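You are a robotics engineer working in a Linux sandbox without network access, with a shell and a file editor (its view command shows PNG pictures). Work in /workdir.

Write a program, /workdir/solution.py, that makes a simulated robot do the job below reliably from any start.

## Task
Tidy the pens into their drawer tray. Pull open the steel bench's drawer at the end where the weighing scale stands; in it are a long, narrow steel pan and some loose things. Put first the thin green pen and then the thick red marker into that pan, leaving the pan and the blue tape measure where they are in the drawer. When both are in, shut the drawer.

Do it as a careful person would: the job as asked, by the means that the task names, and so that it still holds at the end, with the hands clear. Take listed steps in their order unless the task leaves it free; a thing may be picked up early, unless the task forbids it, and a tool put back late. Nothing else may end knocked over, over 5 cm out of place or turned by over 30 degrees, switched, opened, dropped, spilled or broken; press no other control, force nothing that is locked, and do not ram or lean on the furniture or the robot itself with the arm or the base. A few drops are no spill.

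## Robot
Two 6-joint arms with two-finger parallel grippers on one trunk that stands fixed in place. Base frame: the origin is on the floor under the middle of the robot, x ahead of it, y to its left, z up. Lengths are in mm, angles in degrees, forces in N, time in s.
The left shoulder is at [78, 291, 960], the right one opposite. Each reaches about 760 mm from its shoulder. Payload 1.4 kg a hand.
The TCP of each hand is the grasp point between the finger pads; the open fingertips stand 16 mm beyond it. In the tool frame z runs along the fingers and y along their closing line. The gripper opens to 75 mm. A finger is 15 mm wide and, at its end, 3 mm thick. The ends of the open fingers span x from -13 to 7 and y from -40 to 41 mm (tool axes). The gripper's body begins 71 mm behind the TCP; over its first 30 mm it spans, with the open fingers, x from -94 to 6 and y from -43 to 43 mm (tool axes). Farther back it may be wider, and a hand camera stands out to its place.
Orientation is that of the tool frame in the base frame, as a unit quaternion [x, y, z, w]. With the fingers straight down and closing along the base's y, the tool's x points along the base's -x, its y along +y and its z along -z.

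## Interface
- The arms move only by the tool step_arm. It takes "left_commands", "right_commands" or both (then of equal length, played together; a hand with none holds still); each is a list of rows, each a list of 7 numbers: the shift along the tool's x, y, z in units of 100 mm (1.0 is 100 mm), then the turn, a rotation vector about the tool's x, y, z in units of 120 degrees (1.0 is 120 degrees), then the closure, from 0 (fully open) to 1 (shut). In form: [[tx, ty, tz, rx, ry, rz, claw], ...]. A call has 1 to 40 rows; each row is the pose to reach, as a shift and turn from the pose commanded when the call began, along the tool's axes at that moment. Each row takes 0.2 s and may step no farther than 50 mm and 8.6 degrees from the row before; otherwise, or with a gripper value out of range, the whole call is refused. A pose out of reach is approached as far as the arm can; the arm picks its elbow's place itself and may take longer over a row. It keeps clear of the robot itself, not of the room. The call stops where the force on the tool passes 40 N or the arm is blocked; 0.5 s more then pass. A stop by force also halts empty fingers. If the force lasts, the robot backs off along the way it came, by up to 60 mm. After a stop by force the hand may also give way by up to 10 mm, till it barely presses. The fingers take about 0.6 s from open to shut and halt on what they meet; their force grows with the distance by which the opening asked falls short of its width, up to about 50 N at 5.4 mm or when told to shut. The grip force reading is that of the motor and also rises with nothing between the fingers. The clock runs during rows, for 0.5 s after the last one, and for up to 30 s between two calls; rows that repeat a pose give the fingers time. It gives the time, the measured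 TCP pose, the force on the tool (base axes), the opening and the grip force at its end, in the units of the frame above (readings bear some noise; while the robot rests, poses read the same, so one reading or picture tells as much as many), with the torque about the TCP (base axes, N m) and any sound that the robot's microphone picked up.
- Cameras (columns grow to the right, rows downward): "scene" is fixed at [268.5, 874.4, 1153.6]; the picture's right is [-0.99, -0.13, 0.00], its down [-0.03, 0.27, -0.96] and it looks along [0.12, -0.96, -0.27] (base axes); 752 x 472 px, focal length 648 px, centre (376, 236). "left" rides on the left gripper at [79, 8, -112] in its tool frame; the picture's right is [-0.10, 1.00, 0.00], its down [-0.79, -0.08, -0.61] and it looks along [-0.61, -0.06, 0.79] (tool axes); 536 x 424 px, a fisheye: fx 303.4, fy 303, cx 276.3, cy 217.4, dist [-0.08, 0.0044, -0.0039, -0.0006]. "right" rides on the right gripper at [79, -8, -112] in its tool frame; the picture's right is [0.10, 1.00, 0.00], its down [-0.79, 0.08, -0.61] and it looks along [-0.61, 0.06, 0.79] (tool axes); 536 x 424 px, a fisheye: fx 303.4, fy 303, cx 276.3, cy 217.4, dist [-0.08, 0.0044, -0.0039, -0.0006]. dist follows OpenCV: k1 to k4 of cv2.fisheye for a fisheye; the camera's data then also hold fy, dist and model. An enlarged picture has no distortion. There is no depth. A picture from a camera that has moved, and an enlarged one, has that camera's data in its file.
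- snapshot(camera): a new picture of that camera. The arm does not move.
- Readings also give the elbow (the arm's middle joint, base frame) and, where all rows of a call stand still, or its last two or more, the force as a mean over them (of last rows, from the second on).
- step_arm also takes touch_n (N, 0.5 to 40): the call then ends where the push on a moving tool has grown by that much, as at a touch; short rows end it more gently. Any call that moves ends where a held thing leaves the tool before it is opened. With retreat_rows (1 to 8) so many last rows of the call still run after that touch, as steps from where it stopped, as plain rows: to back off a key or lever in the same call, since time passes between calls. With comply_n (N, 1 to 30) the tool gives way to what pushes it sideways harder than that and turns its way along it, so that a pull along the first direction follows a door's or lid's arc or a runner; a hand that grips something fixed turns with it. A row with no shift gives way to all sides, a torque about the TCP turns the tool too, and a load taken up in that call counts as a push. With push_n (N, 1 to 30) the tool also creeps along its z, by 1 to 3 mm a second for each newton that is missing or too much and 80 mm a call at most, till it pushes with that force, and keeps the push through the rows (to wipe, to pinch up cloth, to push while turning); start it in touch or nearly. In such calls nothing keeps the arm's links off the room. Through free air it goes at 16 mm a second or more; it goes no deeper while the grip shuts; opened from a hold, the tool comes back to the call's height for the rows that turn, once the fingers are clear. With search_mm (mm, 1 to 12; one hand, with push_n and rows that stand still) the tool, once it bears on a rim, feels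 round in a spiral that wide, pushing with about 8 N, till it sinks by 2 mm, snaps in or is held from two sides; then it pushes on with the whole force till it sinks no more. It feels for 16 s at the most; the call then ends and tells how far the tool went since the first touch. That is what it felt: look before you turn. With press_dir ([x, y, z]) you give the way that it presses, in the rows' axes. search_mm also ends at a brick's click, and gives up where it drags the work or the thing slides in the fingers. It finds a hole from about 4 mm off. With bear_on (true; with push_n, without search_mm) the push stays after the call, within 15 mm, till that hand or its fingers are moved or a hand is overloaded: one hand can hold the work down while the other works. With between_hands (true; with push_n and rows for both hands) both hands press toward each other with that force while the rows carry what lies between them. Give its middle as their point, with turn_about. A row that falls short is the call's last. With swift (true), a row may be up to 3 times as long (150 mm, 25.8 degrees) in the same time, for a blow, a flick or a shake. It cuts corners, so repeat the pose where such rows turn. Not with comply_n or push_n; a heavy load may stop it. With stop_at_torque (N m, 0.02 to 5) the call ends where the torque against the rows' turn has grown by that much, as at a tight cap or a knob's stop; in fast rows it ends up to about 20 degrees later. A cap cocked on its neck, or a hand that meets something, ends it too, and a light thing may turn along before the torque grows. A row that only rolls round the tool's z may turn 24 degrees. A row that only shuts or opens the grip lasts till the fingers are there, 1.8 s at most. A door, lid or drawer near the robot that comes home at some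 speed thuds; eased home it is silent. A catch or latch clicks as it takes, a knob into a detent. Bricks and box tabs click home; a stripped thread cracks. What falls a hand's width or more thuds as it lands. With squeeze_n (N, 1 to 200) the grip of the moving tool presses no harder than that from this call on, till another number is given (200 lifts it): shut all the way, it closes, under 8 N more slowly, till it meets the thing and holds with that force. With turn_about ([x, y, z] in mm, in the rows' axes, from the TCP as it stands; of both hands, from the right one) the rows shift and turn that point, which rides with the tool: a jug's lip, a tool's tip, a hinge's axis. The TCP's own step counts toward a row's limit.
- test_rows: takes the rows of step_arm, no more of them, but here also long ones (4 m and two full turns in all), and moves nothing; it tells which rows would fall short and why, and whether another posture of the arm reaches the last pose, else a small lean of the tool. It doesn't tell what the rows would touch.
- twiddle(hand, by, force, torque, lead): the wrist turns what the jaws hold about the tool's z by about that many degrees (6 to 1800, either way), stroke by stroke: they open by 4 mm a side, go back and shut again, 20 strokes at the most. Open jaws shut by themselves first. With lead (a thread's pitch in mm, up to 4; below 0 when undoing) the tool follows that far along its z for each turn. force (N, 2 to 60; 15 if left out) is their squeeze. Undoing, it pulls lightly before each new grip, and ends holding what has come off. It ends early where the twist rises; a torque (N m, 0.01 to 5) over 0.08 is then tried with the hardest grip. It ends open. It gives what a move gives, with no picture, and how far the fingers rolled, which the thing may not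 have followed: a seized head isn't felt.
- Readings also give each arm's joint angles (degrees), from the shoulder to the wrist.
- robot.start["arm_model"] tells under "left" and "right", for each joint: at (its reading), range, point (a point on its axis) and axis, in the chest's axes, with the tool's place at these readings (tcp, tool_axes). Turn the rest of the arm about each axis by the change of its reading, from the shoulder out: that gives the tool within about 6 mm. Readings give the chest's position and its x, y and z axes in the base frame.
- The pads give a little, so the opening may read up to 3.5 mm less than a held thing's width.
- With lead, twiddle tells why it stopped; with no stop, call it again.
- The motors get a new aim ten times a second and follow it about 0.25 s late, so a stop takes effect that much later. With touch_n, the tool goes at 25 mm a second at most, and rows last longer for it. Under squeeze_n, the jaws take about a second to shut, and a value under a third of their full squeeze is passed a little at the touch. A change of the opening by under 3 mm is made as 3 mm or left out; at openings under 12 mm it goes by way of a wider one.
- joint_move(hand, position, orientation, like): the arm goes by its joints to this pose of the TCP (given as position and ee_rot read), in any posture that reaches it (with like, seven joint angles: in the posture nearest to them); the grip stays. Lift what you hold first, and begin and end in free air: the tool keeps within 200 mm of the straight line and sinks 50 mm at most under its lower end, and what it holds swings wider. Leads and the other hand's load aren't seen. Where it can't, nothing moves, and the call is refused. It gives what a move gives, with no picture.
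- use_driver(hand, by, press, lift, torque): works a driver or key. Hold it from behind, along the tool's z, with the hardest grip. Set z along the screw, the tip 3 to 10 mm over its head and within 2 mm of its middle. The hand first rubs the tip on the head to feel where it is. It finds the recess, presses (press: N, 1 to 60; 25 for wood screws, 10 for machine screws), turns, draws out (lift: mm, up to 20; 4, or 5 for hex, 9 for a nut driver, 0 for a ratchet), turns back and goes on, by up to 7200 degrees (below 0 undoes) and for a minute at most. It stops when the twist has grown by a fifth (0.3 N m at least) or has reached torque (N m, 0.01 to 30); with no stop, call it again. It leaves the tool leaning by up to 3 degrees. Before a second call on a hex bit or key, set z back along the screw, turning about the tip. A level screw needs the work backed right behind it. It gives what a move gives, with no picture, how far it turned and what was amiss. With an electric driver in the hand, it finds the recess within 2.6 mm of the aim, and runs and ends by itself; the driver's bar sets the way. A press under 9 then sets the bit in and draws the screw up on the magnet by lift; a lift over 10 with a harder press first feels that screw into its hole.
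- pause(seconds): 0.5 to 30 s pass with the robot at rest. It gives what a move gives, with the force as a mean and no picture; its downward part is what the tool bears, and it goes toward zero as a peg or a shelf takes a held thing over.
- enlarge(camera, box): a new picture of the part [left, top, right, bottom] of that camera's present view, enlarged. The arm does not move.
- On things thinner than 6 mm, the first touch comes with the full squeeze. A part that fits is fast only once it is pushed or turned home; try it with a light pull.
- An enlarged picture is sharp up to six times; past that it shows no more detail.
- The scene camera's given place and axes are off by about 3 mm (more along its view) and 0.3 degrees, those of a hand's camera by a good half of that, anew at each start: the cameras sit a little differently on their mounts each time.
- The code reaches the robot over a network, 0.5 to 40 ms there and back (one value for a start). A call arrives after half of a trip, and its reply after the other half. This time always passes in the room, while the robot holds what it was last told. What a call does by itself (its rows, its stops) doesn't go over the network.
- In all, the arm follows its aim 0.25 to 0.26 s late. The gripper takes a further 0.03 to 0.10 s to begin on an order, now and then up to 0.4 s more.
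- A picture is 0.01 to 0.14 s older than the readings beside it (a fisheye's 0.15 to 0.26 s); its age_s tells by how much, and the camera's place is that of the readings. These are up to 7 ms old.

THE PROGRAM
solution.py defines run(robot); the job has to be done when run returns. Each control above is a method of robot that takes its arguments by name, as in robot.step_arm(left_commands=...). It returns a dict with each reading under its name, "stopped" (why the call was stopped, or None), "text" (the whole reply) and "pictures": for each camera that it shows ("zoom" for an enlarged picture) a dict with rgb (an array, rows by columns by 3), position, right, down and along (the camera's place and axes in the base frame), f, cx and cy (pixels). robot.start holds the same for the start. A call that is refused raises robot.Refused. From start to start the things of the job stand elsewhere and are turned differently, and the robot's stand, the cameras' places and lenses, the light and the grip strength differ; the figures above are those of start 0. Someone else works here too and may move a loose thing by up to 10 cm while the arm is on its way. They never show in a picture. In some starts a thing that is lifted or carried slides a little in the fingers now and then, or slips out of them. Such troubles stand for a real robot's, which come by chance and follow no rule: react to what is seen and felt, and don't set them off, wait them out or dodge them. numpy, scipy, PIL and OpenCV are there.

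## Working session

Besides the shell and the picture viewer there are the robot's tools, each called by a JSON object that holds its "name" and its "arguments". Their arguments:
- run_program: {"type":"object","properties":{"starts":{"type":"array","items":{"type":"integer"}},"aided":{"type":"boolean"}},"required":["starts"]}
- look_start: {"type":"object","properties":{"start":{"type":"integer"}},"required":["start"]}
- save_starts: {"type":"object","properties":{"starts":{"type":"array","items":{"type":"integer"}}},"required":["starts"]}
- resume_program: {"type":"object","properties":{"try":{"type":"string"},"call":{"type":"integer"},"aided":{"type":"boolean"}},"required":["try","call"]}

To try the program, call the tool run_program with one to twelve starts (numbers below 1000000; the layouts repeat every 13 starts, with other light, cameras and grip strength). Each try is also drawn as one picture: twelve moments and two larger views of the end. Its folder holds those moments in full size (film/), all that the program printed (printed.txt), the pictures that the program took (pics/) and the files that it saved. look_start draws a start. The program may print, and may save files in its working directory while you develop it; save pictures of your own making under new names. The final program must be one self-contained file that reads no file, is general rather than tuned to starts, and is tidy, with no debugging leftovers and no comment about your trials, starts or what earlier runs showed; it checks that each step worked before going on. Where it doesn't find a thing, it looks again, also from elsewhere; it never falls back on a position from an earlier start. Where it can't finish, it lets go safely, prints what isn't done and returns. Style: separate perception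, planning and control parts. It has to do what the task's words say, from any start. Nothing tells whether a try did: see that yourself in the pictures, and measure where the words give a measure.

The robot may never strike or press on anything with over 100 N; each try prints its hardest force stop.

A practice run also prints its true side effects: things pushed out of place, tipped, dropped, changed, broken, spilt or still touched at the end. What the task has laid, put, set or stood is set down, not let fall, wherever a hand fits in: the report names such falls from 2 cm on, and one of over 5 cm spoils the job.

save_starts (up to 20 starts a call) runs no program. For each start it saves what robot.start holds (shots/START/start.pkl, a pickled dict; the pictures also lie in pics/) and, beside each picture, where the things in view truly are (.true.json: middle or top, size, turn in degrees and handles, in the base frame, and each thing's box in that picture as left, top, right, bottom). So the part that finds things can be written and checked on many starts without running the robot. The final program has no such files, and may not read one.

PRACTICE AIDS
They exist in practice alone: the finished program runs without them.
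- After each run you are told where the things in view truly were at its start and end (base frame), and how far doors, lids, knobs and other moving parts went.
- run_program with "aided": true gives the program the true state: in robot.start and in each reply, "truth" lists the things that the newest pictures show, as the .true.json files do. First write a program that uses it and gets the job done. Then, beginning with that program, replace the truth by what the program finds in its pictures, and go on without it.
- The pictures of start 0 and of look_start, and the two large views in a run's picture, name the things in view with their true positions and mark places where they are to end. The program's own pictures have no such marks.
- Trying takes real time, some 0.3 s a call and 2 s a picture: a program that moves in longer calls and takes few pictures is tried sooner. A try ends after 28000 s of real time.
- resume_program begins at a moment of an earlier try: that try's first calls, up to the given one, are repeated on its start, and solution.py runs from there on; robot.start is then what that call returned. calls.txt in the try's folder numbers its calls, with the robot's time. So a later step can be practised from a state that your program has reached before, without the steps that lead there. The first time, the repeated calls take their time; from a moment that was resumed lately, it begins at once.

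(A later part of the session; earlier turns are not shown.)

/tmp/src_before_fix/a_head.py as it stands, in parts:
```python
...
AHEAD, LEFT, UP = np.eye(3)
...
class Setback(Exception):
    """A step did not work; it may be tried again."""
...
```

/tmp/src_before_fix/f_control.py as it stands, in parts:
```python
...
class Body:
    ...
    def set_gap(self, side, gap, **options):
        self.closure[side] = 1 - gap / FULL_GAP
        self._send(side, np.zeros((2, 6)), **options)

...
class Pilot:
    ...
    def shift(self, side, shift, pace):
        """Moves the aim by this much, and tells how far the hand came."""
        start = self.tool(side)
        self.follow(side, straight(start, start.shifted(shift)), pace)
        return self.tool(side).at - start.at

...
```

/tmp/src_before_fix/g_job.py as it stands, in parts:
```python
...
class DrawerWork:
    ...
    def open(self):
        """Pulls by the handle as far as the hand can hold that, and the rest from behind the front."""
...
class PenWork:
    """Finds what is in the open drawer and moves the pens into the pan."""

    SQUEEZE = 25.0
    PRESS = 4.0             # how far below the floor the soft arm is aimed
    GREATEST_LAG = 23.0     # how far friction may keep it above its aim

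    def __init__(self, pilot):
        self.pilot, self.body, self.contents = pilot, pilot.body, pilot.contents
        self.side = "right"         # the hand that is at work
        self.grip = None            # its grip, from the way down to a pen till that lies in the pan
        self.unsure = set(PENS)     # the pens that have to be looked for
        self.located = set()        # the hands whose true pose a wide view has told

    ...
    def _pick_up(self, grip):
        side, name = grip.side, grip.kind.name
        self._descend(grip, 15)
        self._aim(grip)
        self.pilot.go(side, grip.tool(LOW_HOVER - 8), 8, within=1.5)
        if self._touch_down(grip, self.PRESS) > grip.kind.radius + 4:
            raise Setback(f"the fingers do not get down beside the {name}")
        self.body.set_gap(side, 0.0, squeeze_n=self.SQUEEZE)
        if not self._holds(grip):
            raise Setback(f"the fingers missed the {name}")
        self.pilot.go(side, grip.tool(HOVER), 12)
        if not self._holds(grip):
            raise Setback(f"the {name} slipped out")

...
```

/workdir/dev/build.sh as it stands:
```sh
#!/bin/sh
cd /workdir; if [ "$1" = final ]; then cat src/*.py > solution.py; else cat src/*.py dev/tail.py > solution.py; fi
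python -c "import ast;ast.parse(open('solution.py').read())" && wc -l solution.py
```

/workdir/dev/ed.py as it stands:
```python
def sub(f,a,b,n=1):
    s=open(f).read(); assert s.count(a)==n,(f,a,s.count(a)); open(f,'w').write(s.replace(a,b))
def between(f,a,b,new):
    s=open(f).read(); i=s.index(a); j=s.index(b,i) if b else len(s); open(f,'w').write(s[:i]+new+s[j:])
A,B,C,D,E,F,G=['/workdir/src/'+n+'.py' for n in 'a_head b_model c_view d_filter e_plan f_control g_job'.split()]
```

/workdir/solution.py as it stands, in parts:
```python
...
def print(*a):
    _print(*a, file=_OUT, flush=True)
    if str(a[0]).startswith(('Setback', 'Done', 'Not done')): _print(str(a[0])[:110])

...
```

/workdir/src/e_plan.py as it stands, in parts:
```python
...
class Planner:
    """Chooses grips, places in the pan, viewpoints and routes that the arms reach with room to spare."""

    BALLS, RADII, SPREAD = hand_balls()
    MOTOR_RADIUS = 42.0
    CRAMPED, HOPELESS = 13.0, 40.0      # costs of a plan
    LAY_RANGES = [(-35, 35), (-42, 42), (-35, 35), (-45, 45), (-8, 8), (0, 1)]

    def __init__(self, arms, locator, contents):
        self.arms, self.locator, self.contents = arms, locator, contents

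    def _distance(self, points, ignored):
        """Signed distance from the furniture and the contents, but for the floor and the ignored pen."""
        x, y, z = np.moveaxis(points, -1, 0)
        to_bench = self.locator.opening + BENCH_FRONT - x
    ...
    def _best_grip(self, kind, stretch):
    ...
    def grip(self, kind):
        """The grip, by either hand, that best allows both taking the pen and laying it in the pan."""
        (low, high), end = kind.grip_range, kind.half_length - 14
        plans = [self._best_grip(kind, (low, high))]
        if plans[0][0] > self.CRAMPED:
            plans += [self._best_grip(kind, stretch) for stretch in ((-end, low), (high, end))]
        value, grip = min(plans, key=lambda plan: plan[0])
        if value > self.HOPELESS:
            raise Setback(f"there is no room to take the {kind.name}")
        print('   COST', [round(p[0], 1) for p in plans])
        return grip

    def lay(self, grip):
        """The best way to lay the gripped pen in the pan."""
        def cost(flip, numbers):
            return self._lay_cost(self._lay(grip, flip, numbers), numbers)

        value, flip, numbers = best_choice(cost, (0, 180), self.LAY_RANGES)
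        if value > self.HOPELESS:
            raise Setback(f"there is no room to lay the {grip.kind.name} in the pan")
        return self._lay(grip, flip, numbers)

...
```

```bash
cd /workdir && python - <<'EOF'
exec(open('dev/ed.py').read())
between(E,'''        (low, high), end = kind.grip_range''','''    def lay(''','''        (low, high), end = kind.grip_range, kind.half_length - 14
        value, grip = self._best_grip(kind, (low, high))
        if value > self.CRAMPED:
            for stretch in ((-end, low), (high, end)):
                other_value, other = self._best_grip(kind, stretch)
                if other_value + self.END_SURCHARGE < value:
                    value, grip = other_value + self.END_SURCHARGE, other
        if value > self.HOPELESS:
            raise Setback(f"there is no room to take the {kind.name}")
        return grip

''')
sub(E,'''    CRAMPED, HOPELESS = 13.0, 40.0      # costs of a plan
''','''    CRAMPED, HOPELESS = 15.0, 40.0      # costs of a plan
    END_SURCHARGE = 4.0                 # for a grip near a pen's end
''')
sub(G,'''        self.body.set_gap(side, 0.0, squeeze_n=self.SQUEEZE)
''','''        self.pilot.shift(side, -self.PRELOAD * UP, 4)
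        self.body.set_gap(side, 0.0, squeeze_n=self.SQUEEZE)
''')
sub(G,'''    GREATEST_LAG = 23.0 ''','''    PRELOAD = 5.0           # and how much further, so that tilted fingers stay on the floor as they shut
    GREATEST_LAG = 23.0 ''')
EOF
sed -n '/^class PenWork/,/def __init__/p' src/g_job.py; dev/build.sh; awk 'length>120' src/*.py
```

```text
class PenWork:
    """Finds what is in the open drawer and moves the pens into the pan."""

    SQUEEZE = 25.0
    PRESS = 4.0             # how far below the floor the soft arm is aimed
    PRELOAD = 5.0           # and how much further, so that tilted fingers stay on the floor as they shut
    GREATEST_LAG = 23.0     # how far friction may keep it above its aim

    def __init__(self, pilot):
1870 solution.py
```

{"name": "run_program", "arguments": {"starts": [30,134,147,159,160,173,172,171,170,176,180,181], "aided": true}}

```text
start 30: the program ran to its end; ended at 269 s after 120 calls; force stops 0; side effects: none; picture: runs/022_start30/film.png
truly, at the start (base frame, mm): tool drawer middle [866.0, -50.0, 771.0], slid to 0.0 (shut 0.0, open 380.0)
truly, at the end (base frame, mm): tool drawer middle [866.0, -50.0, 771.0], slid to -0.0 (shut 0.0, open 380.0); pen middle [865.0, -141.0, 743.0], turned 83.0 degrees; small steel pan middle [840.0, -157.0, 767.0], turned -90.0 degrees; marker pen middle [815.0, -170.0, 747.0], turned -83.0 degrees
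truly, parts that move: tool drawer slides from 0 (shut) to 380 (open) mm: 0 at the start, 0 to 380 on the way, -0 at the end; bucket handle turns from 93 (shut) to -93 (open) degrees: 93 at the start, 93 to 93 on the way, 93 at the end
Setback: the left arm stopped (stopped in row 9 (left hand): the held thing left the tool; the commanded pose 
Done.

start 134: the program ran to its end; ended at 233 s after 107 calls; force stops 0; side effects: none; picture: runs/022_start134/film.png
truly, at the start (base frame, mm): tool drawer middle [866.0, -50.0, 771.0], slid to 0.0 (shut 0.0, open 380.0)
truly, at the end (base frame, mm): tool drawer middle [866.0, -50.0, 771.0], slid to -0.0 (shut 0.0, open 380.0); pen middle [860.0, -140.0, 744.0], turned 88.0 degrees; small steel pan middle [840.0, -157.0, 767.0], turned -90.0 degrees; marker pen middle [820.0, -165.0, 747.0], turned -83.0 degrees
truly, parts that move: tool drawer slides from 0 (shut) to 380 (open) mm: 0 at the start, 0 to 380 on the way, -0 at the end; bucket handle turns from 93 (shut) to -93 (open) degrees: 93 at the start, 93 to 93 on the way, 93 at the end
Done.

start 147: the program ran to its end; ended at 237 s after 107 calls; force stops 0; side effects: none; picture: runs/022_start147/film.png
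truly, at the start (base frame, mm): tool drawer middle [866.0, -50.0, 771.0], slid to 0.0 (shut 0.0, open 380.0)
truly, at the end (base frame, mm): tool drawer middle [866.0, -50.0, 771.0], slid to -0.0 (shut 0.0, open 380.0); pen middle [860.0, -145.0, 743.0], turned 87.0 degrees; small steel pan middle [840.0, -157.0, 767.0], turned -90.0 degrees; marker pen middle [816.0, -166.0, 747.0], turned -83.0 degrees
truly, parts that move: tool drawer slides from 0 (shut) to 380 (open) mm: 0 at the start, 0 to 380 on the way, -0 at the end; bucket handle turns from 93 (shut) to -93 (open) degrees: 93 at the start, 93 to 93 on the way, 93 at the end
Done.

start 159: the program ran to its end; ended at 210 s after 102 calls; force stops 0; side effects: none; picture: runs/022_start159/film.png
truly, at the start (base frame, mm): tool drawer middle [816.0, -50.0, 771.0], slid to 0.0 (shut 0.0, open 380.0)
truly, at the end (base frame, mm): tool drawer middle [816.0, -50.0, 771.0], slid to -0.0 (shut 0.0, open 380.0)
truly, parts that move: tool drawer slides from 0 (shut) to 380 (open) mm: 0 at the start, 0 to 380 on the way, -0 at the end; bucket handle turns from 93 (shut) to -93 (open) degrees: 93 at the start, 93 to 93 on the way, 93 at the end
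Done.

start 160: the program ran to its end; ended at 237 s after 105 calls; force stops 0; side effects: none; picture: runs/022_start160/film.png
truly, at the start (base frame, mm): tool drawer middle [866.0, -50.0, 771.0], slid to 0.0 (shut 0.0, open 380.0)
truly, at the end (base frame, mm): tool drawer middle [866.0, -50.0, 771.0], slid to -0.0 (shut 0.0, open 380.0); pen middle [863.0, -141.0, 743.0], turned 89.0 degrees; small steel pan middle [840.0, -157.0, 767.0], turned -90.0 degrees; marker pen middle [818.0, -162.0, 747.0], turned -82.0 degrees
truly, parts that move: tool drawer slides from 0 (shut) to 380 (open) mm: 0 at the start, 0 to 380 on the way, -0 at the end; bucket handle turns from 93 (shut) to -93 (open) degrees: 93 at the start, 93 to 93 on the way, 93 at the end
Done.

start 173: the program ran to its end; ended at 237 s after 108 calls; force stops 0; side effects: none; picture: runs/022_start173/film.png
truly, at the start (base frame, mm): tool drawer middle [866.0, -50.0, 771.0], slid to 0.0 (shut 0.0, open 380.0)
truly, at the end (base frame, mm): tool drawer middle [866.0, -50.0, 771.0], slid to -0.0 (shut 0.0, open 380.0); pen middle [862.0, -142.0, 743.0], turned 88.0 degrees; small steel pan middle [840.0, -157.0, 767.0], turned -90.0 degrees; marker pen middle [819.0, -166.0, 747.0], turned -83.0 degrees
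truly, parts that move: tool drawer slides from 0 (shut) to 380 (open) mm: 0 at the start, 0 to 380 on the way, -0 at the end; bucket handle turns from 93 (shut) to -93 (open) degrees: 93 at the start, 93 to 93 on the way, 93 at the end
Done.

start 172: the program ran to its end; ended at 205 s after 98 calls; force stops 0; side effects: none; picture: runs/022_start172/film.png
truly, at the start (base frame, mm): tool drawer middle [816.0, -50.0, 771.0], slid to 0.0 (shut 0.0, open 380.0)
truly, at the end (base frame, mm): tool drawer middle [816.0, -50.0, 771.0], slid to -0.0 (shut 0.0, open 380.0)
truly, parts that move: tool drawer slides from 0 (shut) to 380 (open) mm: 0 at the start, 0 to 380 on the way, -0 at the end; bucket handle turns from 93 (shut) to -93 (open) degrees: 93 at the start, 93 to 93 on the way, 93 at the end
Done.

start 171: the program ran to its end; ended at 213 s after 98 calls; force stops 0; side effects: none; picture: runs/022_start171/film.png
truly, at the start (base frame, mm): tool drawer middle [866.0, -50.0, 771.0], slid to 0.0 (shut 0.0, open 380.0)
truly, at the end (base frame, mm): tool drawer middle [866.0, -50.0, 771.0], slid to -0.0 (shut 0.0, open 380.0)
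truly, parts that move: tool drawer slides from 0 (shut) to 380 (open) mm: 0 at the start, 0 to 380 on the way, -0 at the end; bucket handle turns from 93 (shut) to -93 (open) degrees: 93 at the start, 93 to 93 on the way, 93 at the end
Done.

start 170: the program ran to its end; ended at 226 s after 105 calls; force stops 0; side effects: none; picture: runs/022_start170/film.png
truly, at the start (base frame, mm): tool drawer middle [816.0, -50.0, 771.0], slid to 0.0 (shut 0.0, open 380.0)
truly, at the end (base frame, mm): tool drawer middle [816.0, -50.0, 771.0], slid to -0.0 (shut 0.0, open 380.0); pen middle [850.0, -82.0, 743.0], turned -80.0 degrees; small steel pan middle [838.0, -111.0, 767.0], turned -72.0 degrees
truly, parts that move: tool drawer slides from 0 (shut) to 380 (open) mm: 0 at the start, 0 to 380 on the way, -0 at the end; bucket handle turns from 93 (shut) to -93 (open) degrees: 93 at the start, 93 to 93 on the way, 93 at the end
Done.

start 176: the program ran to its end; ended at 236 s after 109 calls; force stops 0; side effects: none; picture: runs/022_start176/film.png
truly, at the start (base frame, mm): tool drawer middle [866.0, -100.0, 771.0], slid to 0.0 (shut 0.0, open 380.0)
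truly, at the end (base frame, mm): tool drawer middle [866.0, -100.0, 771.0], slid to -0.0 (shut 0.0, open 380.0); pen middle [899.0, -286.0, 743.0], turned -5.0 degrees; small steel pan middle [879.0, -255.0, 767.0], turned 179.0 degrees; marker pen middle [883.0, -232.0, 747.0], turned -169.0 degrees
truly, parts that move: tool drawer slides from 0 (shut) to 380 (open) mm: 0 at the start, 0 to 380 on the way, -0 at the end; bucket handle turns from 93 (shut) to -93 (open) degrees: 93 at the start, 93 to 93 on the way, 93 at the end
Done.

start 180: the program ran to its end; ended at 234 s after 106 calls; force stops 0; side effects: none; picture: runs/022_start180/film.png
truly, at the start (base frame, mm): tool drawer middle [866.0, -50.0, 771.0], slid to 0.0 (shut 0.0, open 380.0)
truly, at the end (base frame, mm): tool drawer middle [866.0, -50.0, 771.0], slid to -0.0 (shut 0.0, open 380.0); pen middle [924.0, -123.0, 744.0], turned 109.0 degrees; small steel pan middle [916.0, -144.0, 767.0], turned -67.0 degrees
truly, parts that move: tool drawer slides from 0 (shut) to 380 (open) mm: 0 at the start, 0 to 380 on the way, -0 at the end; bucket handle turns from 93 (shut) to -93 (open) degrees: 93 at the start, 93 to 93 on the way, 93 at the end
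Done.

start 181: the program ran to its end; ended at 229 s after 105 calls; force stops 0; side effects: none; picture: runs/022_start181/film.png
truly, at the start (base frame, mm): tool drawer middle [816.0, -50.0, 771.0], slid to 0.0 (shut 0.0, open 380.0)
truly, at the end (base frame, mm): tool drawer middle [816.0, -50.0, 771.0], slid to -0.0 (shut 0.0, open 380.0); pen middle [839.0, -132.0, 743.0], turned -71.0 degrees; small steel pan middle [836.0, -153.0, 767.0], turned 117.0 degrees
truly, parts that move: tool drawer slides from 0 (shut) to 380 (open) mm: 0 at the start, 0 to 380 on the way, -0 at the end; bucket handle turns from 93 (shut) to -93 (open) degrees: 93 at the start, 93 to 93 on the way, 93 at the end
Done.
```

```bash
cd /workdir && python dev/chk.py 022; grep -B9 -A3 "! .*held thing" runs/022_start30/detail.txt | cut -c1-190; grep -h -B2 -A1 "gap .* 0 -> [1-9]" runs/022_start17[12]/detail.txt | cut -c1-160
```

```text
022_start30 | pen [-16.  25.] z743 yaw-7 mar [ 13. -25.] z747 yaw7 | min share 0.64 Done.
      moved pen [(25, [250.0, 194.0, 740.0, -160.0]), (55, [212.0, 182.0, 739.0, -159.0]), (71, [215.0, 175.0, 740.0, -160.0]), (75, [179.0, -85.0, 781.0, 84.0]), (77, [182.0, -90.0, 747.0, 83.0]), (78, [189.0, -91.0, 743.0, 83.0])]
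      moved marker pen [(37, [111.0, 133.0, 744.0, 97.0]), (97, [148.0, -119.0, 784.0, -83.0]), (99, [147.0, -119.0, 751.0, -83.0]), (101, [139.0, -120.0, 747.0, -83.0])]
      Setback: the left arm stopped (stopped in row 9 (left hand): the held thing left the tool; the commanded pose is now the measured one)
022_start134 | pen [-17.  20.] z744 yaw-2 mar [  8. -20.] z747 yaw7 | min share 0.66 Done.
      moved pen [(25, [250.0, 194.0, 740.0, -160.0]), (60, [180.0, -86.0, 779.0, 89.0]), (62, [183.0, -89.0, 747.0, 88.0])]
      moved marker pen [(38, [111.0, 133.0, 744.0, 97.0]), (78, [119.0, 134.0, 743.0, 96.0]), (83, [146.0, -116.0, 785.0, -83.0]), (84, [142.0, -117.0, 775.0, -83.0]), (85, [148.0, -115.0, 751.0, -83.0])]
022_start147 | pen [-12.  20.] z743 yaw-3 mar [  9. -24.] z747 yaw7 | min share 0.62 Done.
      moved pen [(25, [250.0, 194.0, 740.0, -160.0]), (55, [253.0, 187.0, 740.0, -162.0]), (59, [173.0, -90.0, 781.0, 87.0]), (61, [179.0, -95.0, 746.0, 87.0])]
      moved marker pen [(38, [111.0, 133.0, 744.0, 97.0]), (83, [146.0, -115.0, 786.0, -83.0]), (85, [148.0, -115.0, 755.0, -83.0]), (86, [148.0, -115.0, 748.0, -84.0]), (87, [140.0, -116.0, 747.0, -83.0])]
022_start159 | pen [-6. 16.] z744 yaw0 mar [-28.  -7.] z747 yaw0 | min share 0.65 Done.
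      moved pen [(25, [221.0, 77.0, 740.0, 157.0]), (56, [235.0, -101.0, 781.0, 151.0]), (57, [236.0, -101.0, 774.0, 151.0]), (58, [242.0, -99.0, 746.0, 151.0])]
      moved marker pen [(34, [132.0, 188.0, 744.0, 169.0]), (77, [207.0, -115.0, 781.0, 150.0]), (79, [210.0, -108.0, 757.0, 150.0]), (81, [210.0, -108.0, 747.0, 151.0])]
022_start160 | pen [-16.  23.] z743 yaw-1 mar [  5. -22.] z747 yaw8 | min share 0.64 Done.
      moved pen [(25, [250.0, 194.0, 740.0, -160.0]), (56, [179.0, -86.0, 778.0, 90.0]), (58, [182.0, -91.0, 745.0, 89.0])]
      moved marker pen [(36, [111.0, 133.0, 744.0, 97.0]), (79, [152.0, -112.0, 784.0, -83.0]), (80, [148.0, -114.0, 776.0, -83.0]), (81, [150.0, -111.0, 757.0, -83.0]), (84, [150.0, -110.0, 748.0, -82.0]), (85, [141.0, -112.0, 747.0, -82.0])]
022_start170 | pen [-24.  20.] z743 yaw-8 mar [  4. -27.] z747 yaw-7 | min share 0.70 Done.
      moved pen [(25, [274.0, 221.0, 740.0, -14.0]), (63, [219.0, -30.0, 779.0, -81.0]), (65, [223.0, -32.0, 746.0, -81.0])]
      moved marker pen [(39, [98.0, 171.0, 744.0, -86.0]), (79, [106.0, 172.0, 744.0, -88.0]), (83, [198.0, -70.0, 786.0, -79.0]), (84, [197.0, -71.0, 779.0, -79.0]), (85, [197.0, -71.0, 750.0, -79.0]), (87, [187.0, -73.0, 747.0, -79.0])]
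022_start171 | pen [ 2. 19.] z743 yaw-1 mar [ -3. -17.] z747 yaw0 | min share 0.59 Done.
      moved pen [(25, [178.0, 166.0, 740.0, 139.0]), (55, [294.0, -92.0, 775.0, 95.0]), (57, [301.0, -82.0, 744.0, 95.0])]
      moved marker pen [(37, [75.0, 45.0, 744.0, -86.0]), (75, [266.0, -93.0, 777.0, -83.0]), (77, [269.0, -79.0, 758.0, -84.0]), (78, [268.0, -79.0, 751.0, -84.0])]
022_start172 | pen [-3. 16.] z743 yaw1 mar [-22. -11.] z748 yaw1 | min share 0.64 Done.
      moved pen [(25, [221.0, 77.0, 740.0, 157.0]), (56, [241.0, -102.0, 786.0, 151.0]), (57, [235.0, -104.0, 769.0, 152.0]), (58, [242.0, -102.0, 747.0, 152.0])]
      moved marker pen [(36, [132.0, 188.0, 744.0, 169.0]), (75, [211.0, -119.0, 789.0, 152.0]), (77, [214.0, -113.0, 759.0, 152.0]), (79, [213.0, -115.0, 748.0, 152.0])]
022_start173 | pen [-15.  22.] z743 yaw-2 mar [  9. -21.] z747 yaw7 | min share 0.63 Done.
      moved pen [(25, [250.0, 194.0, 740.0, -160.0]), (58, [177.0, -87.0, 780.0, 89.0]), (60, [181.0, -91.0, 745.0, 88.0])]
      moved marker pen [(36, [111.0, 133.0, 744.0, 97.0]), (81, [148.0, -117.0, 785.0, -83.0]), (82, [145.0, -117.0, 778.0, -83.0]), (83, [152.0, -114.0, 755.0, -83.0]), (85, [148.0, -115.0, 748.0, -83.0])]
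022_start176 | pen [-21.  31.] z743 yaw-4 mar [ -4. -23.] z747 yaw12 | min share 0.65 Done.
      moved pen [(25, [257.0, 161.0, 740.0, -10.0]), (62, [225.0, -175.0, 790.0, -10.0]), (63, [220.0, -176.0, 779.0, -10.0]), (64, [223.0, -177.0, 753.0, -10.0]), (65, [223.0, -176.0, 745.0, -10.0]), (87, [223.0, -186.0, 743.0, -5.0])]
      moved marker pen [(37, [104.0, 148.0, 744.0, -75.0]), (84, [214.0, -147.0, 794.0, -167.0]), (85, [209.0, -143.0, 786.0, -167.0]), (86, [210.0, -141.0, 757.0, -167.0]), (87, [207.0, -132.0, 747.0, -169.0])]
022_start180 | pen [-16.  16.] z744 yaw-4 mar [-11. -20.] z748 yaw-5 | min share 0.68 Done.
      moved pen [(25, [256.0, 172.0, 740.0, -133.0]), (59, [249.0, -72.0, 796.0, 109.0]), (60, [249.0, -72.0, 781.0, 109.0]), (61, [248.0, -73.0, 748.0, 109.0])]
      moved marker pen [(34, [166.0, 152.0, 744.0, 83.0]), (80, [217.0, -91.0, 794.0, -73.0]), (81, [213.0, -94.0, 778.0, -73.0]), (82, [218.0, -92.0, 756.0, -73.0]), (84, [217.0, -92.0, 748.0, -73.0])]
022_start181 | pen [ 17. -12.] z743 yaw-8 mar [10. 30.] z747 yaw-5 | min share 0.67 Done.
      moved pen [(25, [261.0, 159.0, 740.0, 54.0]), (60, [208.0, -79.0, 790.0, -72.0]), (61, [210.0, -82.0, 780.0, -72.0]), (62, [209.0, -81.0, 749.0, -72.0])]
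      moved marker pen [(38, [139.0, 139.0, 744.0, 67.0]), (82, [187.0, -104.0, 787.0, -68.0]), (83, [184.0, -106.0, 778.0, -68.0]), (84, [183.0, -106.0, 751.0, -68.0])]
      green pen 0.98 seen 1.00 [ 252.3  194.7 -160.8] true [ 250.  194. -160.]
 48   move left t 113 to [215.1 174.2 782.1] miss [-2.2  0.1 -3.2  0.3  0.3  0.3] F [-4.1  0.6  1.3] gap 32.2
 49 look left sc 16 0.87 0.00 op 372.9 (true 380.0) yaw 0.0 err [-0.2 -0.7 -0.4 -1.3  0.9 -0.7  0.1  0.2 -0.3  0.3 -0.2  0.1] at [212.3 176.  777.9]
      green pen 0.98 seen 1.00 [ 250.1  195.6 -160.1] true [ 250.  194. -160.]
 50   move left t 115 to [215.6 177.  774.1] miss [ 2.7 -0.9  2.3 -0.4 -0.2 -0.1] F [-1.1  0.5  1.9] gap 32.2
 51   move left t 116 to [215.6 177.  774.1] miss [ 0.9  0.  -0.1 -0.1 -0.1  0. ] F [-0.7 -0.1  1.7] gap 32.2
 52   move left t 118 to [221.7 182.4 750.1] miss [-1.4 -0.2  3.3  0.1 -0.1 -0.2] F [-2.5  0.6  2.6] gap 32.2
 53   move left t 119 to [220.3 182.2 748.4] miss [-0.1 -0.2  4.8 -0.  -0.  -0. ] F [-1.9  0.   5.2] gap 32.2
 54   gap left 0 -> 8.9 force 35
   ! 55 stopped in row 9 (left hand): the held thing left the tool; the commanded pose is now the measured one []
Setback: the left arm stopped (stopped in row 9 (left hand): the held thing left the tool; the commanded pose is now the measured one)
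 56   gap left 32 -> 31.8 force 0
 57   move left t 127 to [192.6 156.5 849.1] miss [-2.3  1.8 -8.3  0.4  1.3 -0.4] F [-0.1  0.7 -2.4] gap 31.8
 12 look right sc 38 0.73 0.54 op 0.6 (true 0.0) yaw -0.2 err [ 5.4 -0.  -5.8  4.9  0.2  0.6  0.1  0.4 -2.5  0.1  0.1  0.2] at [  3.1 -37.9 790.5]
 13   move right t 27 to [  2.2 -40.  788. ] miss [ 0.6 -0.1 -1.3 -0.2  0.3  0.1] F [-12.1  -6.5   3.4] gap 44.2
 14   gap right 0 -> 11.6 force 59
 16   move right t 36 to [-316.7  -40.4  786.3] miss [18.2  0.7 -0.7  0.5 -2.   0.1] F [13.6 -1.8 -1.3] gap 11.6
--
 49   move right t 100 to [175.5 161.3 752.3] miss [ 1.1 -0.7  0.9 -0.3 -0.3 -0.1] F [-6.3 -6.   2.1] gap 32.0
 50   move right t 102 to [176.6 160.6 748.1] miss [ 0.1  0.5  4.5  0.2 -0.2 -0. ] F [-3.  -5.   4.4] gap 32.0
 51   gap right 0 -> 8.8 force 37
 52   move right t 106 to [181.3 126.9 849.3] miss [ -6.4  -2.6 -26.3  -1.9   1.8   0.3] F [-0.6  1.4 -3.2] gap 8.8
--
 69   move right t 154 to [ 83.8  41.  754.3] miss [ 1.3  0.7 -0.1  0.1 -0.3  0.1] F [6.  2.6 3.1] gap 23.8
 70   move right t 156 to [ 85.2  41.7 749.2] miss [ 0.1  0.1  4.5  0.2  0.  -0.1] F [2.4 0.3 4.6] gap 23.8
 71   gap right 0 -> 16.3 force 24
 72   move right t 160 to [108.8  17.1 851.3] miss [ -6.9   1.3 -17.1  -0.8   1.5  -0.1] F [-0.3  0.7 -1.5] gap 16.0
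--
 12 look right sc 33 0.65 0.46 op 0.5 (true 0.0) yaw 0.2 err [-3.7  1.  -2.6 -1.4 -0.2 -0.2 -0.6 -0.6 -0.7  0.  -0.2 -0.1] at [  5.6 -36.9 789. ]
 13   move right t 29 to [  2.2 -40.  788. ] miss [-1.2 -0.3 -4.4 -0.2  0.2  0.2] F [-3.4 -2.6  0.9] gap 44.1
 14   gap right 0 -> 11.0 force 60
 16   move right t 37 to [-281.8  -40.6  785.3] miss [19.   5.5  0.1  1.6 -0.2  1.4] F [18.8  1.3 -5.9] gap 11.4
--
 50   move right t 102 to [211.4  77.2 749.1] miss [-0.8  0.2  4.   0.3 -0.1 -0.1] F [-2.1 -0.7  4.1] gap 35.0
 51   move right t 104 to [210.6  77.4 748.1] miss [-0.1  0.2  4.8  0.   0.   0. ] F [-6.8 -4.3  4.3] gap 35.0
 52   gap right 0 -> 8.7 force 41
 53   move right t 109 to [192.5  74.3 848.1] miss [ -2.9  -5.9 -22.   -0.8   1.6   0.2] F [ 1.9  1.4 -3.1] gap 8.7
--
 69   move right t 143 to [162.5 174.  754.3] miss [ 2.   0.4  4.9 -0.   0.1 -0.2] F [ 1.9 -0.1  6.1] gap 44.1
 70   move right t 144 to [164.5 174.3 754.2] miss [-0.1  0.4  4.7  0.1 -0.   0.1] F [ 1.8 -0.6  5.1] gap 44.1
 71   gap right 0 -> 16.0 force 21
 72   move right t 150 to [188.1 118.2 851.3] miss [ -7.7  -1.3 -26.9  -2.6   1.7   0.4] F [-0.6  0.3 -2.6] gap 16.0
```

View /workdir/runs/022_start30/film.png

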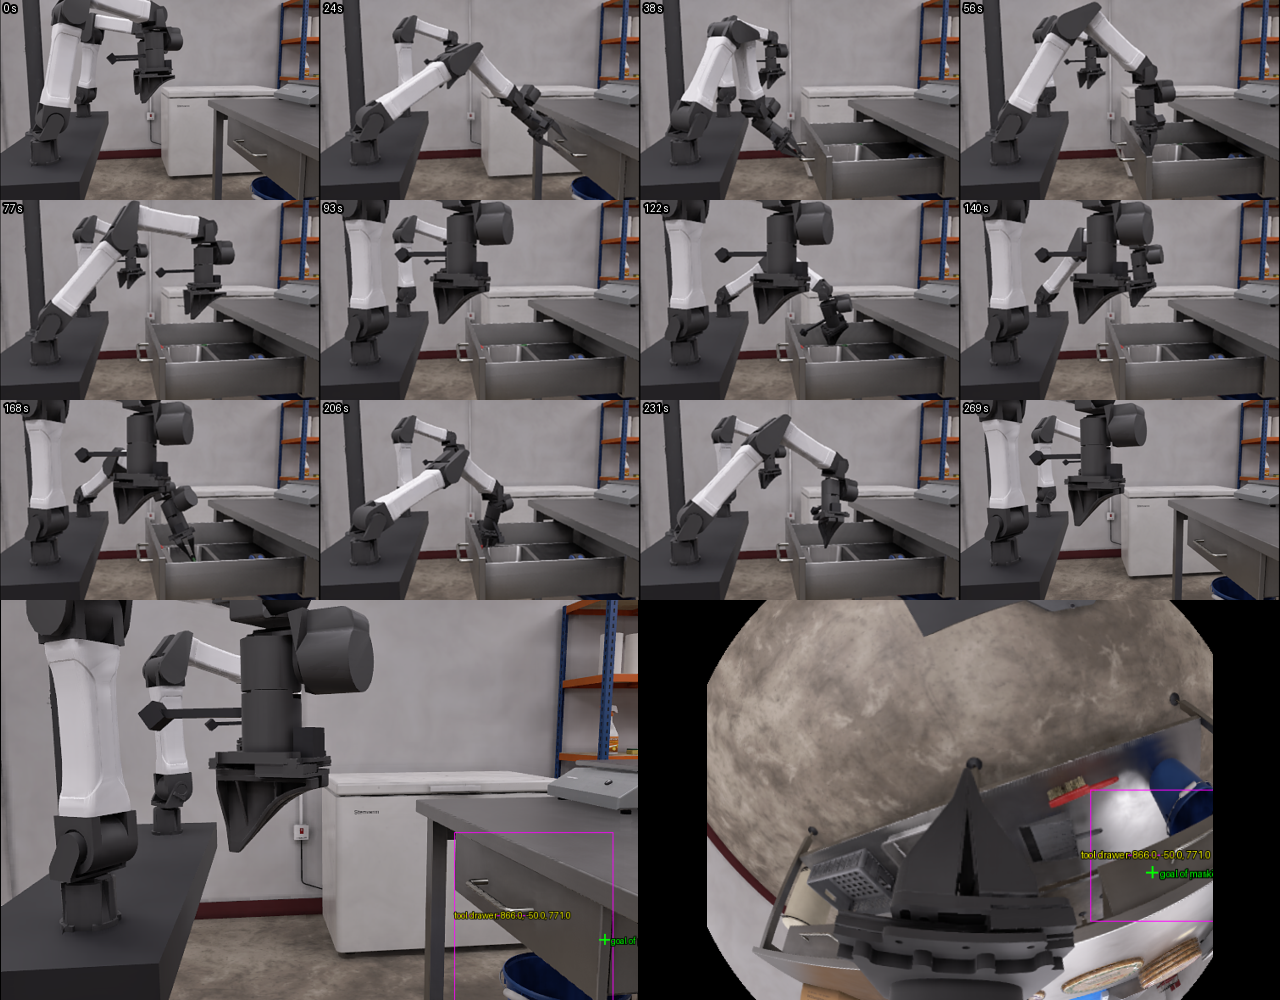

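```bash
cd /workdir && sed -n 1,75p runs/022_start30/detail.txt | cut -c1-200
```

```text
  1   move left t 3 to [-350.  430.  990.] miss [-1.  -2.4 -0.8  0.   0.4  0.3] F [-0.9 -2.2 -1.3] gap 75.1
  2   gap right 0 -> 0.0 force 45
  4   move right t 7 to [-147.5  -70.   915. ] miss [ 0.6  0.5  5.9  0.8 -0.4  0.1] F [ 0.2 -0.2  2.5] gap 0.0
    drawer [679.8 -50.4] true [676.0, -50.0, 790.0]
  6   gap right 44 -> 43.7 force 0
  7   move right t 22 to [-79.5 -40.  861.6] miss [-3.1  1.1 -0.5 -0.3  0.2  0.1] F [-2.7 -1.5  1.4] gap 43.7
  8 look right sc 34 0.68 0.66 op 0.1 (true 0.0) yaw 0.2 err [ 0.3  4.   3.1  0.8 -1.6 -0.2 -0.6 -0.1 -0.2 -0.1  0.2 -0.1] at [-84.4 -38.8 860.3]
  9   move right t 24 to [-34.9 -40.  821.4] miss [ 1.9  1.3  2.5  0.1 -0.5 -0.1] F [-4.9 -3.2  2.1] gap 43.7
 10 look right sc 46 0.74 0.70 op 0.2 (true 0.0) yaw 0.3 err [ 0.6  2.4  2.6  0.6 -1.3 -0.3 -0.7 -1.1 -0.7  0.1  0.2 -0.1] at [-33.  -43.1 823.1]
 11   move right t 27 to [  2.2 -40.  788. ] miss [-0.6 -0.4  0.7  0.6 -0.5 -0. ] F [-7.8 -4.1  1.9] gap 43.7
 12 look right sc 34 0.72 0.73 op 0.0 (true 0.0) yaw 0.3 err [ 0.8  2.2  1.7  0.6 -1.3 -0.3  0.1 -0.8 -2.3  0.1  0.2  0. ] at [  2.9 -40.  786.3]
 13   move right t 28 to [  2.2 -40.  788. ] miss [ 0.9 -0.  -0.7 -0.1  0.3  0.3] F [-5.6 -2.2  1.6] gap 43.7
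 14   gap right 0 -> 11.5 force 59
 16   move right t 38 to [-332.9  -39.9  786.6] miss [20.5  7.9 -1.1  0.9 -1.5  0.9] F [15.2  0.7 -2.9] gap 11.5
 17   move right t 40 to [-291.9  -32.1  785.5] miss [-17.8  -2.6  -0.3  -0.3   0.4  -0.5] F [-1.  -1.6  0. ] gap 11.5
 18   gap right 44 -> 44.4 force 0
 19 look right sc 45 0.68 0.80 op 311.6 (true 310.7) yaw 0.3 err [ 0.2  2.7  1.4  0.4 -1.4 -0.4 -0.1  0.7  0.5  0.2 -0.3  0.3] at [ -1.5 -35.7 786. ]
 20   gap right 44 -> 44.4 force 0
 21   move right t 44 to [-20.  -35.7 802.7] miss [ 1.1 -1.1 -3.5  0.1  0.6 -0.2] F [ 2.7  1.3 -2.6] gap 44.4
 22   move right t 45 to [-19.  -36.8 889.2] miss [-2.1 -3.2 -2.7 -0.5  0.5  0. ] F [ 0.6  0.3 -2.7] gap 44.4
 23   gap right 0 -> 0.0 force 45
 24   move right t 49 to [  84.9 -170.   907.5] miss [-0.8  0.5  5.3 -0.2 -1.  -0.1] F [-5.3 -1.1 -1.5] gap 0.0
 25 look right sc 54 0.90 0.42 op 312.0 (true 310.7) yaw 0.1 err [ 1.   2.4  2.4  0.5 -1.8 -0.1  2.8 -0.5  3.  -0.7 -0.2  0. ] at [  88.6 -171.   916.5]
 26   move right t 52 to [  86.6 -170.   837.5] miss [ 0.7  2.1  3.6  0.1 -0.2  0.1] F [-0.5  0.7  2.5] gap 0.0
 27   move right t 53 to [  86.6 -170.   837.5] miss [ 0.3 -0.7 -0.7  0.2  0.1 -0.1] F [-1.5  0.4  1.4] gap 0.0
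 28   move right t 56 to [  21.4 -170.   837.3] miss [ 50.    1.1  -1.5   1.7 -10.3   1.1] F [12.   0.7 -0.6] gap 0.0
 29   move right t 59 to [ -39.1 -170.   836.8] miss [ 96.1   2.6   0.8   2.3 -20.9   1.3] F [16.7 -3.3  0.9] gap 0.0
 30   move right t 64 to [ -88.3 -170.   836.5] miss [ 93.8   2.4  -0.4   2.  -20.2   1.1] F [18.3 -3.7  1.4] gap 0.0
 31   move right t 66 to [ -30.8 -170.   836.5] miss [ 98.    2.5  -0.3   2.2 -21.    1.2] F [18.3 -4.7  1.1] gap 0.0
 32   move right t 69 to [  89.5 -170.   837.3] miss [-4.5 -0.2 -3.2  0.4  0.8  0. ] F [-3.4  0.2  0.2] gap 0.0
 33   move right t 71 to [  96.7 -170.6  903.1] miss [ 0.2  0.6 -6.5 -0.2  0.9 -0. ] F [-0.7  1.3 -1.9] gap 0.0
 34 look right sc 45 0.84 0.68 op 384.1 (true 380.0) yaw 0.1 err [ 1.   2.1  2.2  0.4 -1.7 -0.2  2.2 -0.8  1.8 -0.2 -0.2  0.1] at [  98.2 -170.7  895.2]
 35   gap right 75 -> 74.4 force 0
 36   move right t 77 to [ 151. -130.  948.] miss [-0.6  0.1  5.6  0.3 -1.1  0.5] F [-5.7 -1.3 -2.4] gap 74.4
 37 look right sc 62 0.82 0.20 op 379.8 (true 380.0) yaw 0.1 err [ 1.1  2.3  1.6  0.3 -1.7 -0.3  1.5  2.  -1.   0.2 -0.1  0.2] at [ 150.2 -126.5  950.1]
      pan 36 0.82 [ 163.4 -108.    90.2] true [ 164. -107.  -90.]
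 38   gap right 0 -> 0.0 force 43
 39   move right t 82 to [ 162.7 -149.7  938. ] miss [ 0.1 -0.9  2.6  0.2 -0.4 -0.7] F [4.  1.3 2.1] gap 0.0
 40 look right sc 65 0.75 0.31 op 380.4 (true 380.0) yaw 0.1 err [ 1.2  2.3  2.   0.4 -1.8 -0.2  1.2  0.4  0.9 -0.2 -0.1  0. ] at [ 163.2 -152.2  943. ]
      pan 68 0.89 [ 163.5 -107.6   90.3] true [ 164. -107.  -90.]
      green pen 0.92 seen 1.00 [ 251.2  192.6 -159.4] true [ 250.  194. -160.]
      red marker 0.80 seen 1.00 [108.2 136.3  96.7] true [111. 133.  97.]
      green pen 0.90 seen 1.00 [ 250.7  190.5 -159.3] true [ 250.  194. -160.]
      red marker 0.53 seen 0.66 [106.9 138.1  95.8] true [111. 133.  97.]
    plan left green pen pen [ 250.7  190.5 -159.3] along 30 z [-42. -16. -89.] gap 32 margins [40.  19.3 35.8 23. ]
 41   move right t 93 to [ -51.9 -379.2  993.3] miss [ 2.7  0.1  0.1 -0.3  0.4  0.3] F [ 3.5 -0.7  0.8] gap 0.0
 42   gap left 75 -> 75.1 force 0
 43   move left t 98 to [138.3 130.  951.9] miss [-0.5  1.7  5.8 -0.3 -0.7 -0.2] F [-6.   3.9 -3.5] gap 75.1
 44 look left sc 51 0.64 0.00 op 373.2 (true 380.0) yaw 0.1 err [ 0.5 -0.7  0.7 -1.3  0.6 -0.2  0.5 -0.7  0.7  1.3 -1.5  0.4] at [137.4 128.8 958.6]
      pan 17 0.44 [ 163.4 -107.7   90.2] true [ 164. -107.  -90.]
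      green pen 0.97 seen 1.00 [ 253.4  194.3 -160.1] true [ 250.  194. -160.]
      red marker 0.92 seen 1.00 [109.3 133.7  97. ] true [111. 133.  97.]
    plan left green pen pen [ 253.4  194.3 -160.1] along 31 z [-42. -18. -89.] gap 32 margins [36.9 17.6 37.8 21.5]
 45   gap left 32 -> 32.2 force 0
 46   move left t 110 to [195.9 155.2 849.1] miss [-0.4 -1.2  7.4 -0.4 -0.3 -0.3] F [-0.2 -0.6  1.8] gap 32.2
 47 look left sc 28 0.91 0.00 op 373.3 (true 380.0) yaw 0.1 err [-1.  -1.5 -0.  -1.7  1.2 -0.4 -0.2 -0.3  0.2  0.5 -0.5  0. ] at [194.7 153.4 855.6]
      green pen 0.98 seen 1.00 [ 252.3  194.7 -160.8] true [ 250.  194. -160.]
 48   move left t 113 to [215.1 174.2 782.1] miss [-2.2  0.1 -3.2  0.3  0.3  0.3] F [-4.1  0.6  1.3] gap 32.2
 49 look left sc 16 0.87 0.00 op 372.9 (true 380.0) yaw 0.0 err [-0.2 -0.7 -0.4 -1.3  0.9 -0.7  0.1  0.2 -0.3  0.3 -0.2  0.1] at [212.3 176.  777.9]
      green pen 0.98 seen 1.00 [ 250.1  195.6 -160.1] true [ 250.  194. -160.]
 50   move left t 115 to [215.6 177.  774.1] miss [ 2.7 -0.9  2.3 -0.4 -0.2 -0.1] F [-1.1  0.5  1.9] gap 32.2
 51   move left t 116 to [215.6 177.  774.1] miss [ 0.9  0.  -0.1 -0.1 -0.1  0. ] F [-0.7 -0.1  1.7] gap 32.2
 52   move left t 118 to [221.7 182.4 750.1] miss [-1.4 -0.2  3.3  0.1 -0.1 -0.2] F [-2.5  0.6  2.6] gap 32.2
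 53   move left t 119 to [220.3 182.2 748.4] miss [-0.1 -0.2  4.8 -0.  -0.  -0. ] F [-1.9  0.   5.2] gap 32.2
 54   gap left 0 -> 8.9 force 35
   ! 55 stopped in row 9 (left hand): the held thing left the tool; the commanded pose is now the measured one []
Setback: the left arm stopped (stopped in row 9 (left hand): the held thing left the tool; the commanded pose is now the measured one)
 56   gap left 32 -> 31.8 force 0
 57   move left t 127 to [192.6 156.5 849.1] miss [-2.3  1.8 -8.3  0.4  1.3 -0.4] F [-0.1  0.7 -2.4] gap 31.8
 58   gap left 75 -> 75.1 force 0
 59   move left t 130 to [138.3 130.  941.9] miss [-1.7 -2.3  0.5  0.3 -0.4  0.3] F [ 1.1 -0.6 -1.5] gap 75.1
 60 look left sc 54 0.70 0.00 op 372.9 (true 380.0) yaw 0.1 err [ 0.6 -1.8  0.  -1.4  1.4 -0.4  0.7 -0.1  0.8  0.3 -0.1 -0.1] at [139.6 126.8 943.7]
      pan 19 0.61 [ 163.3 -107.5   90. ] true [ 164. -107.  -90.]
      green pen 0.98 seen 1.00 [ 212.5  182.6 -159.5] true [ 212.  182. -159.]
      red marker 0.93 seen 1.00 [108.7 133.6  96.7] true [111. 133.  97.]
```

```bash
cd /workdir && dev/build.sh final && awk 'length>120' solution.py; python - <<'EOF'
import ast,re,collections
s=open('/workdir/solution.py').read(); t=ast.parse(s)
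words=collections.Counter(re.findall(r'[A-Za-z_]\w*',s))
for n in ast.walk(t):
    names=[]
    if isinstance(n,(ast.FunctionDef,ast.ClassDef)): names=[n.name]
    elif isinstance(n,ast.Name) and isinstance(n.ctx,ast.Store): names=[n.id]
    elif isinstance(n,ast.Attribute) and isinstance(n.ctx,ast.Store): names=[n.attr]
    elif isinstance(n,ast.alias): names=[(n.asname or n.name)]
    elif isinstance(n,ast.arg): names=[n.arg]
    for x in names:
        if words[x]<2 and not x.startswith('__'): print('unused',x,getattr(n,'lineno',0))
for f in ast.walk(t):
    if isinstance(f,ast.FunctionDef):
        st={n.id for n in ast.walk(f) if isinstance(n,ast.Name) and isinstance(n.ctx,ast.Store)}|{a.arg for a in f.args.args}
        ld={n.id for n in ast.walk(f) if isinstance(n,ast.Name) and isinstance(n.ctx,ast.Load)}
        u=st-ld-{'_','self'}
        if u: print(f.name,u)
print([l for l in s.split('\n') if 'print(' in l or 'open(' in l or 'truth' in l])
EOF
```

```text
1812 solution.py
['    def open(self):', '            print(f"Setback: {setback}")', '    print("Not done: " + "; ".join(name for name, *_ in steps) if steps else "Done.")']
```

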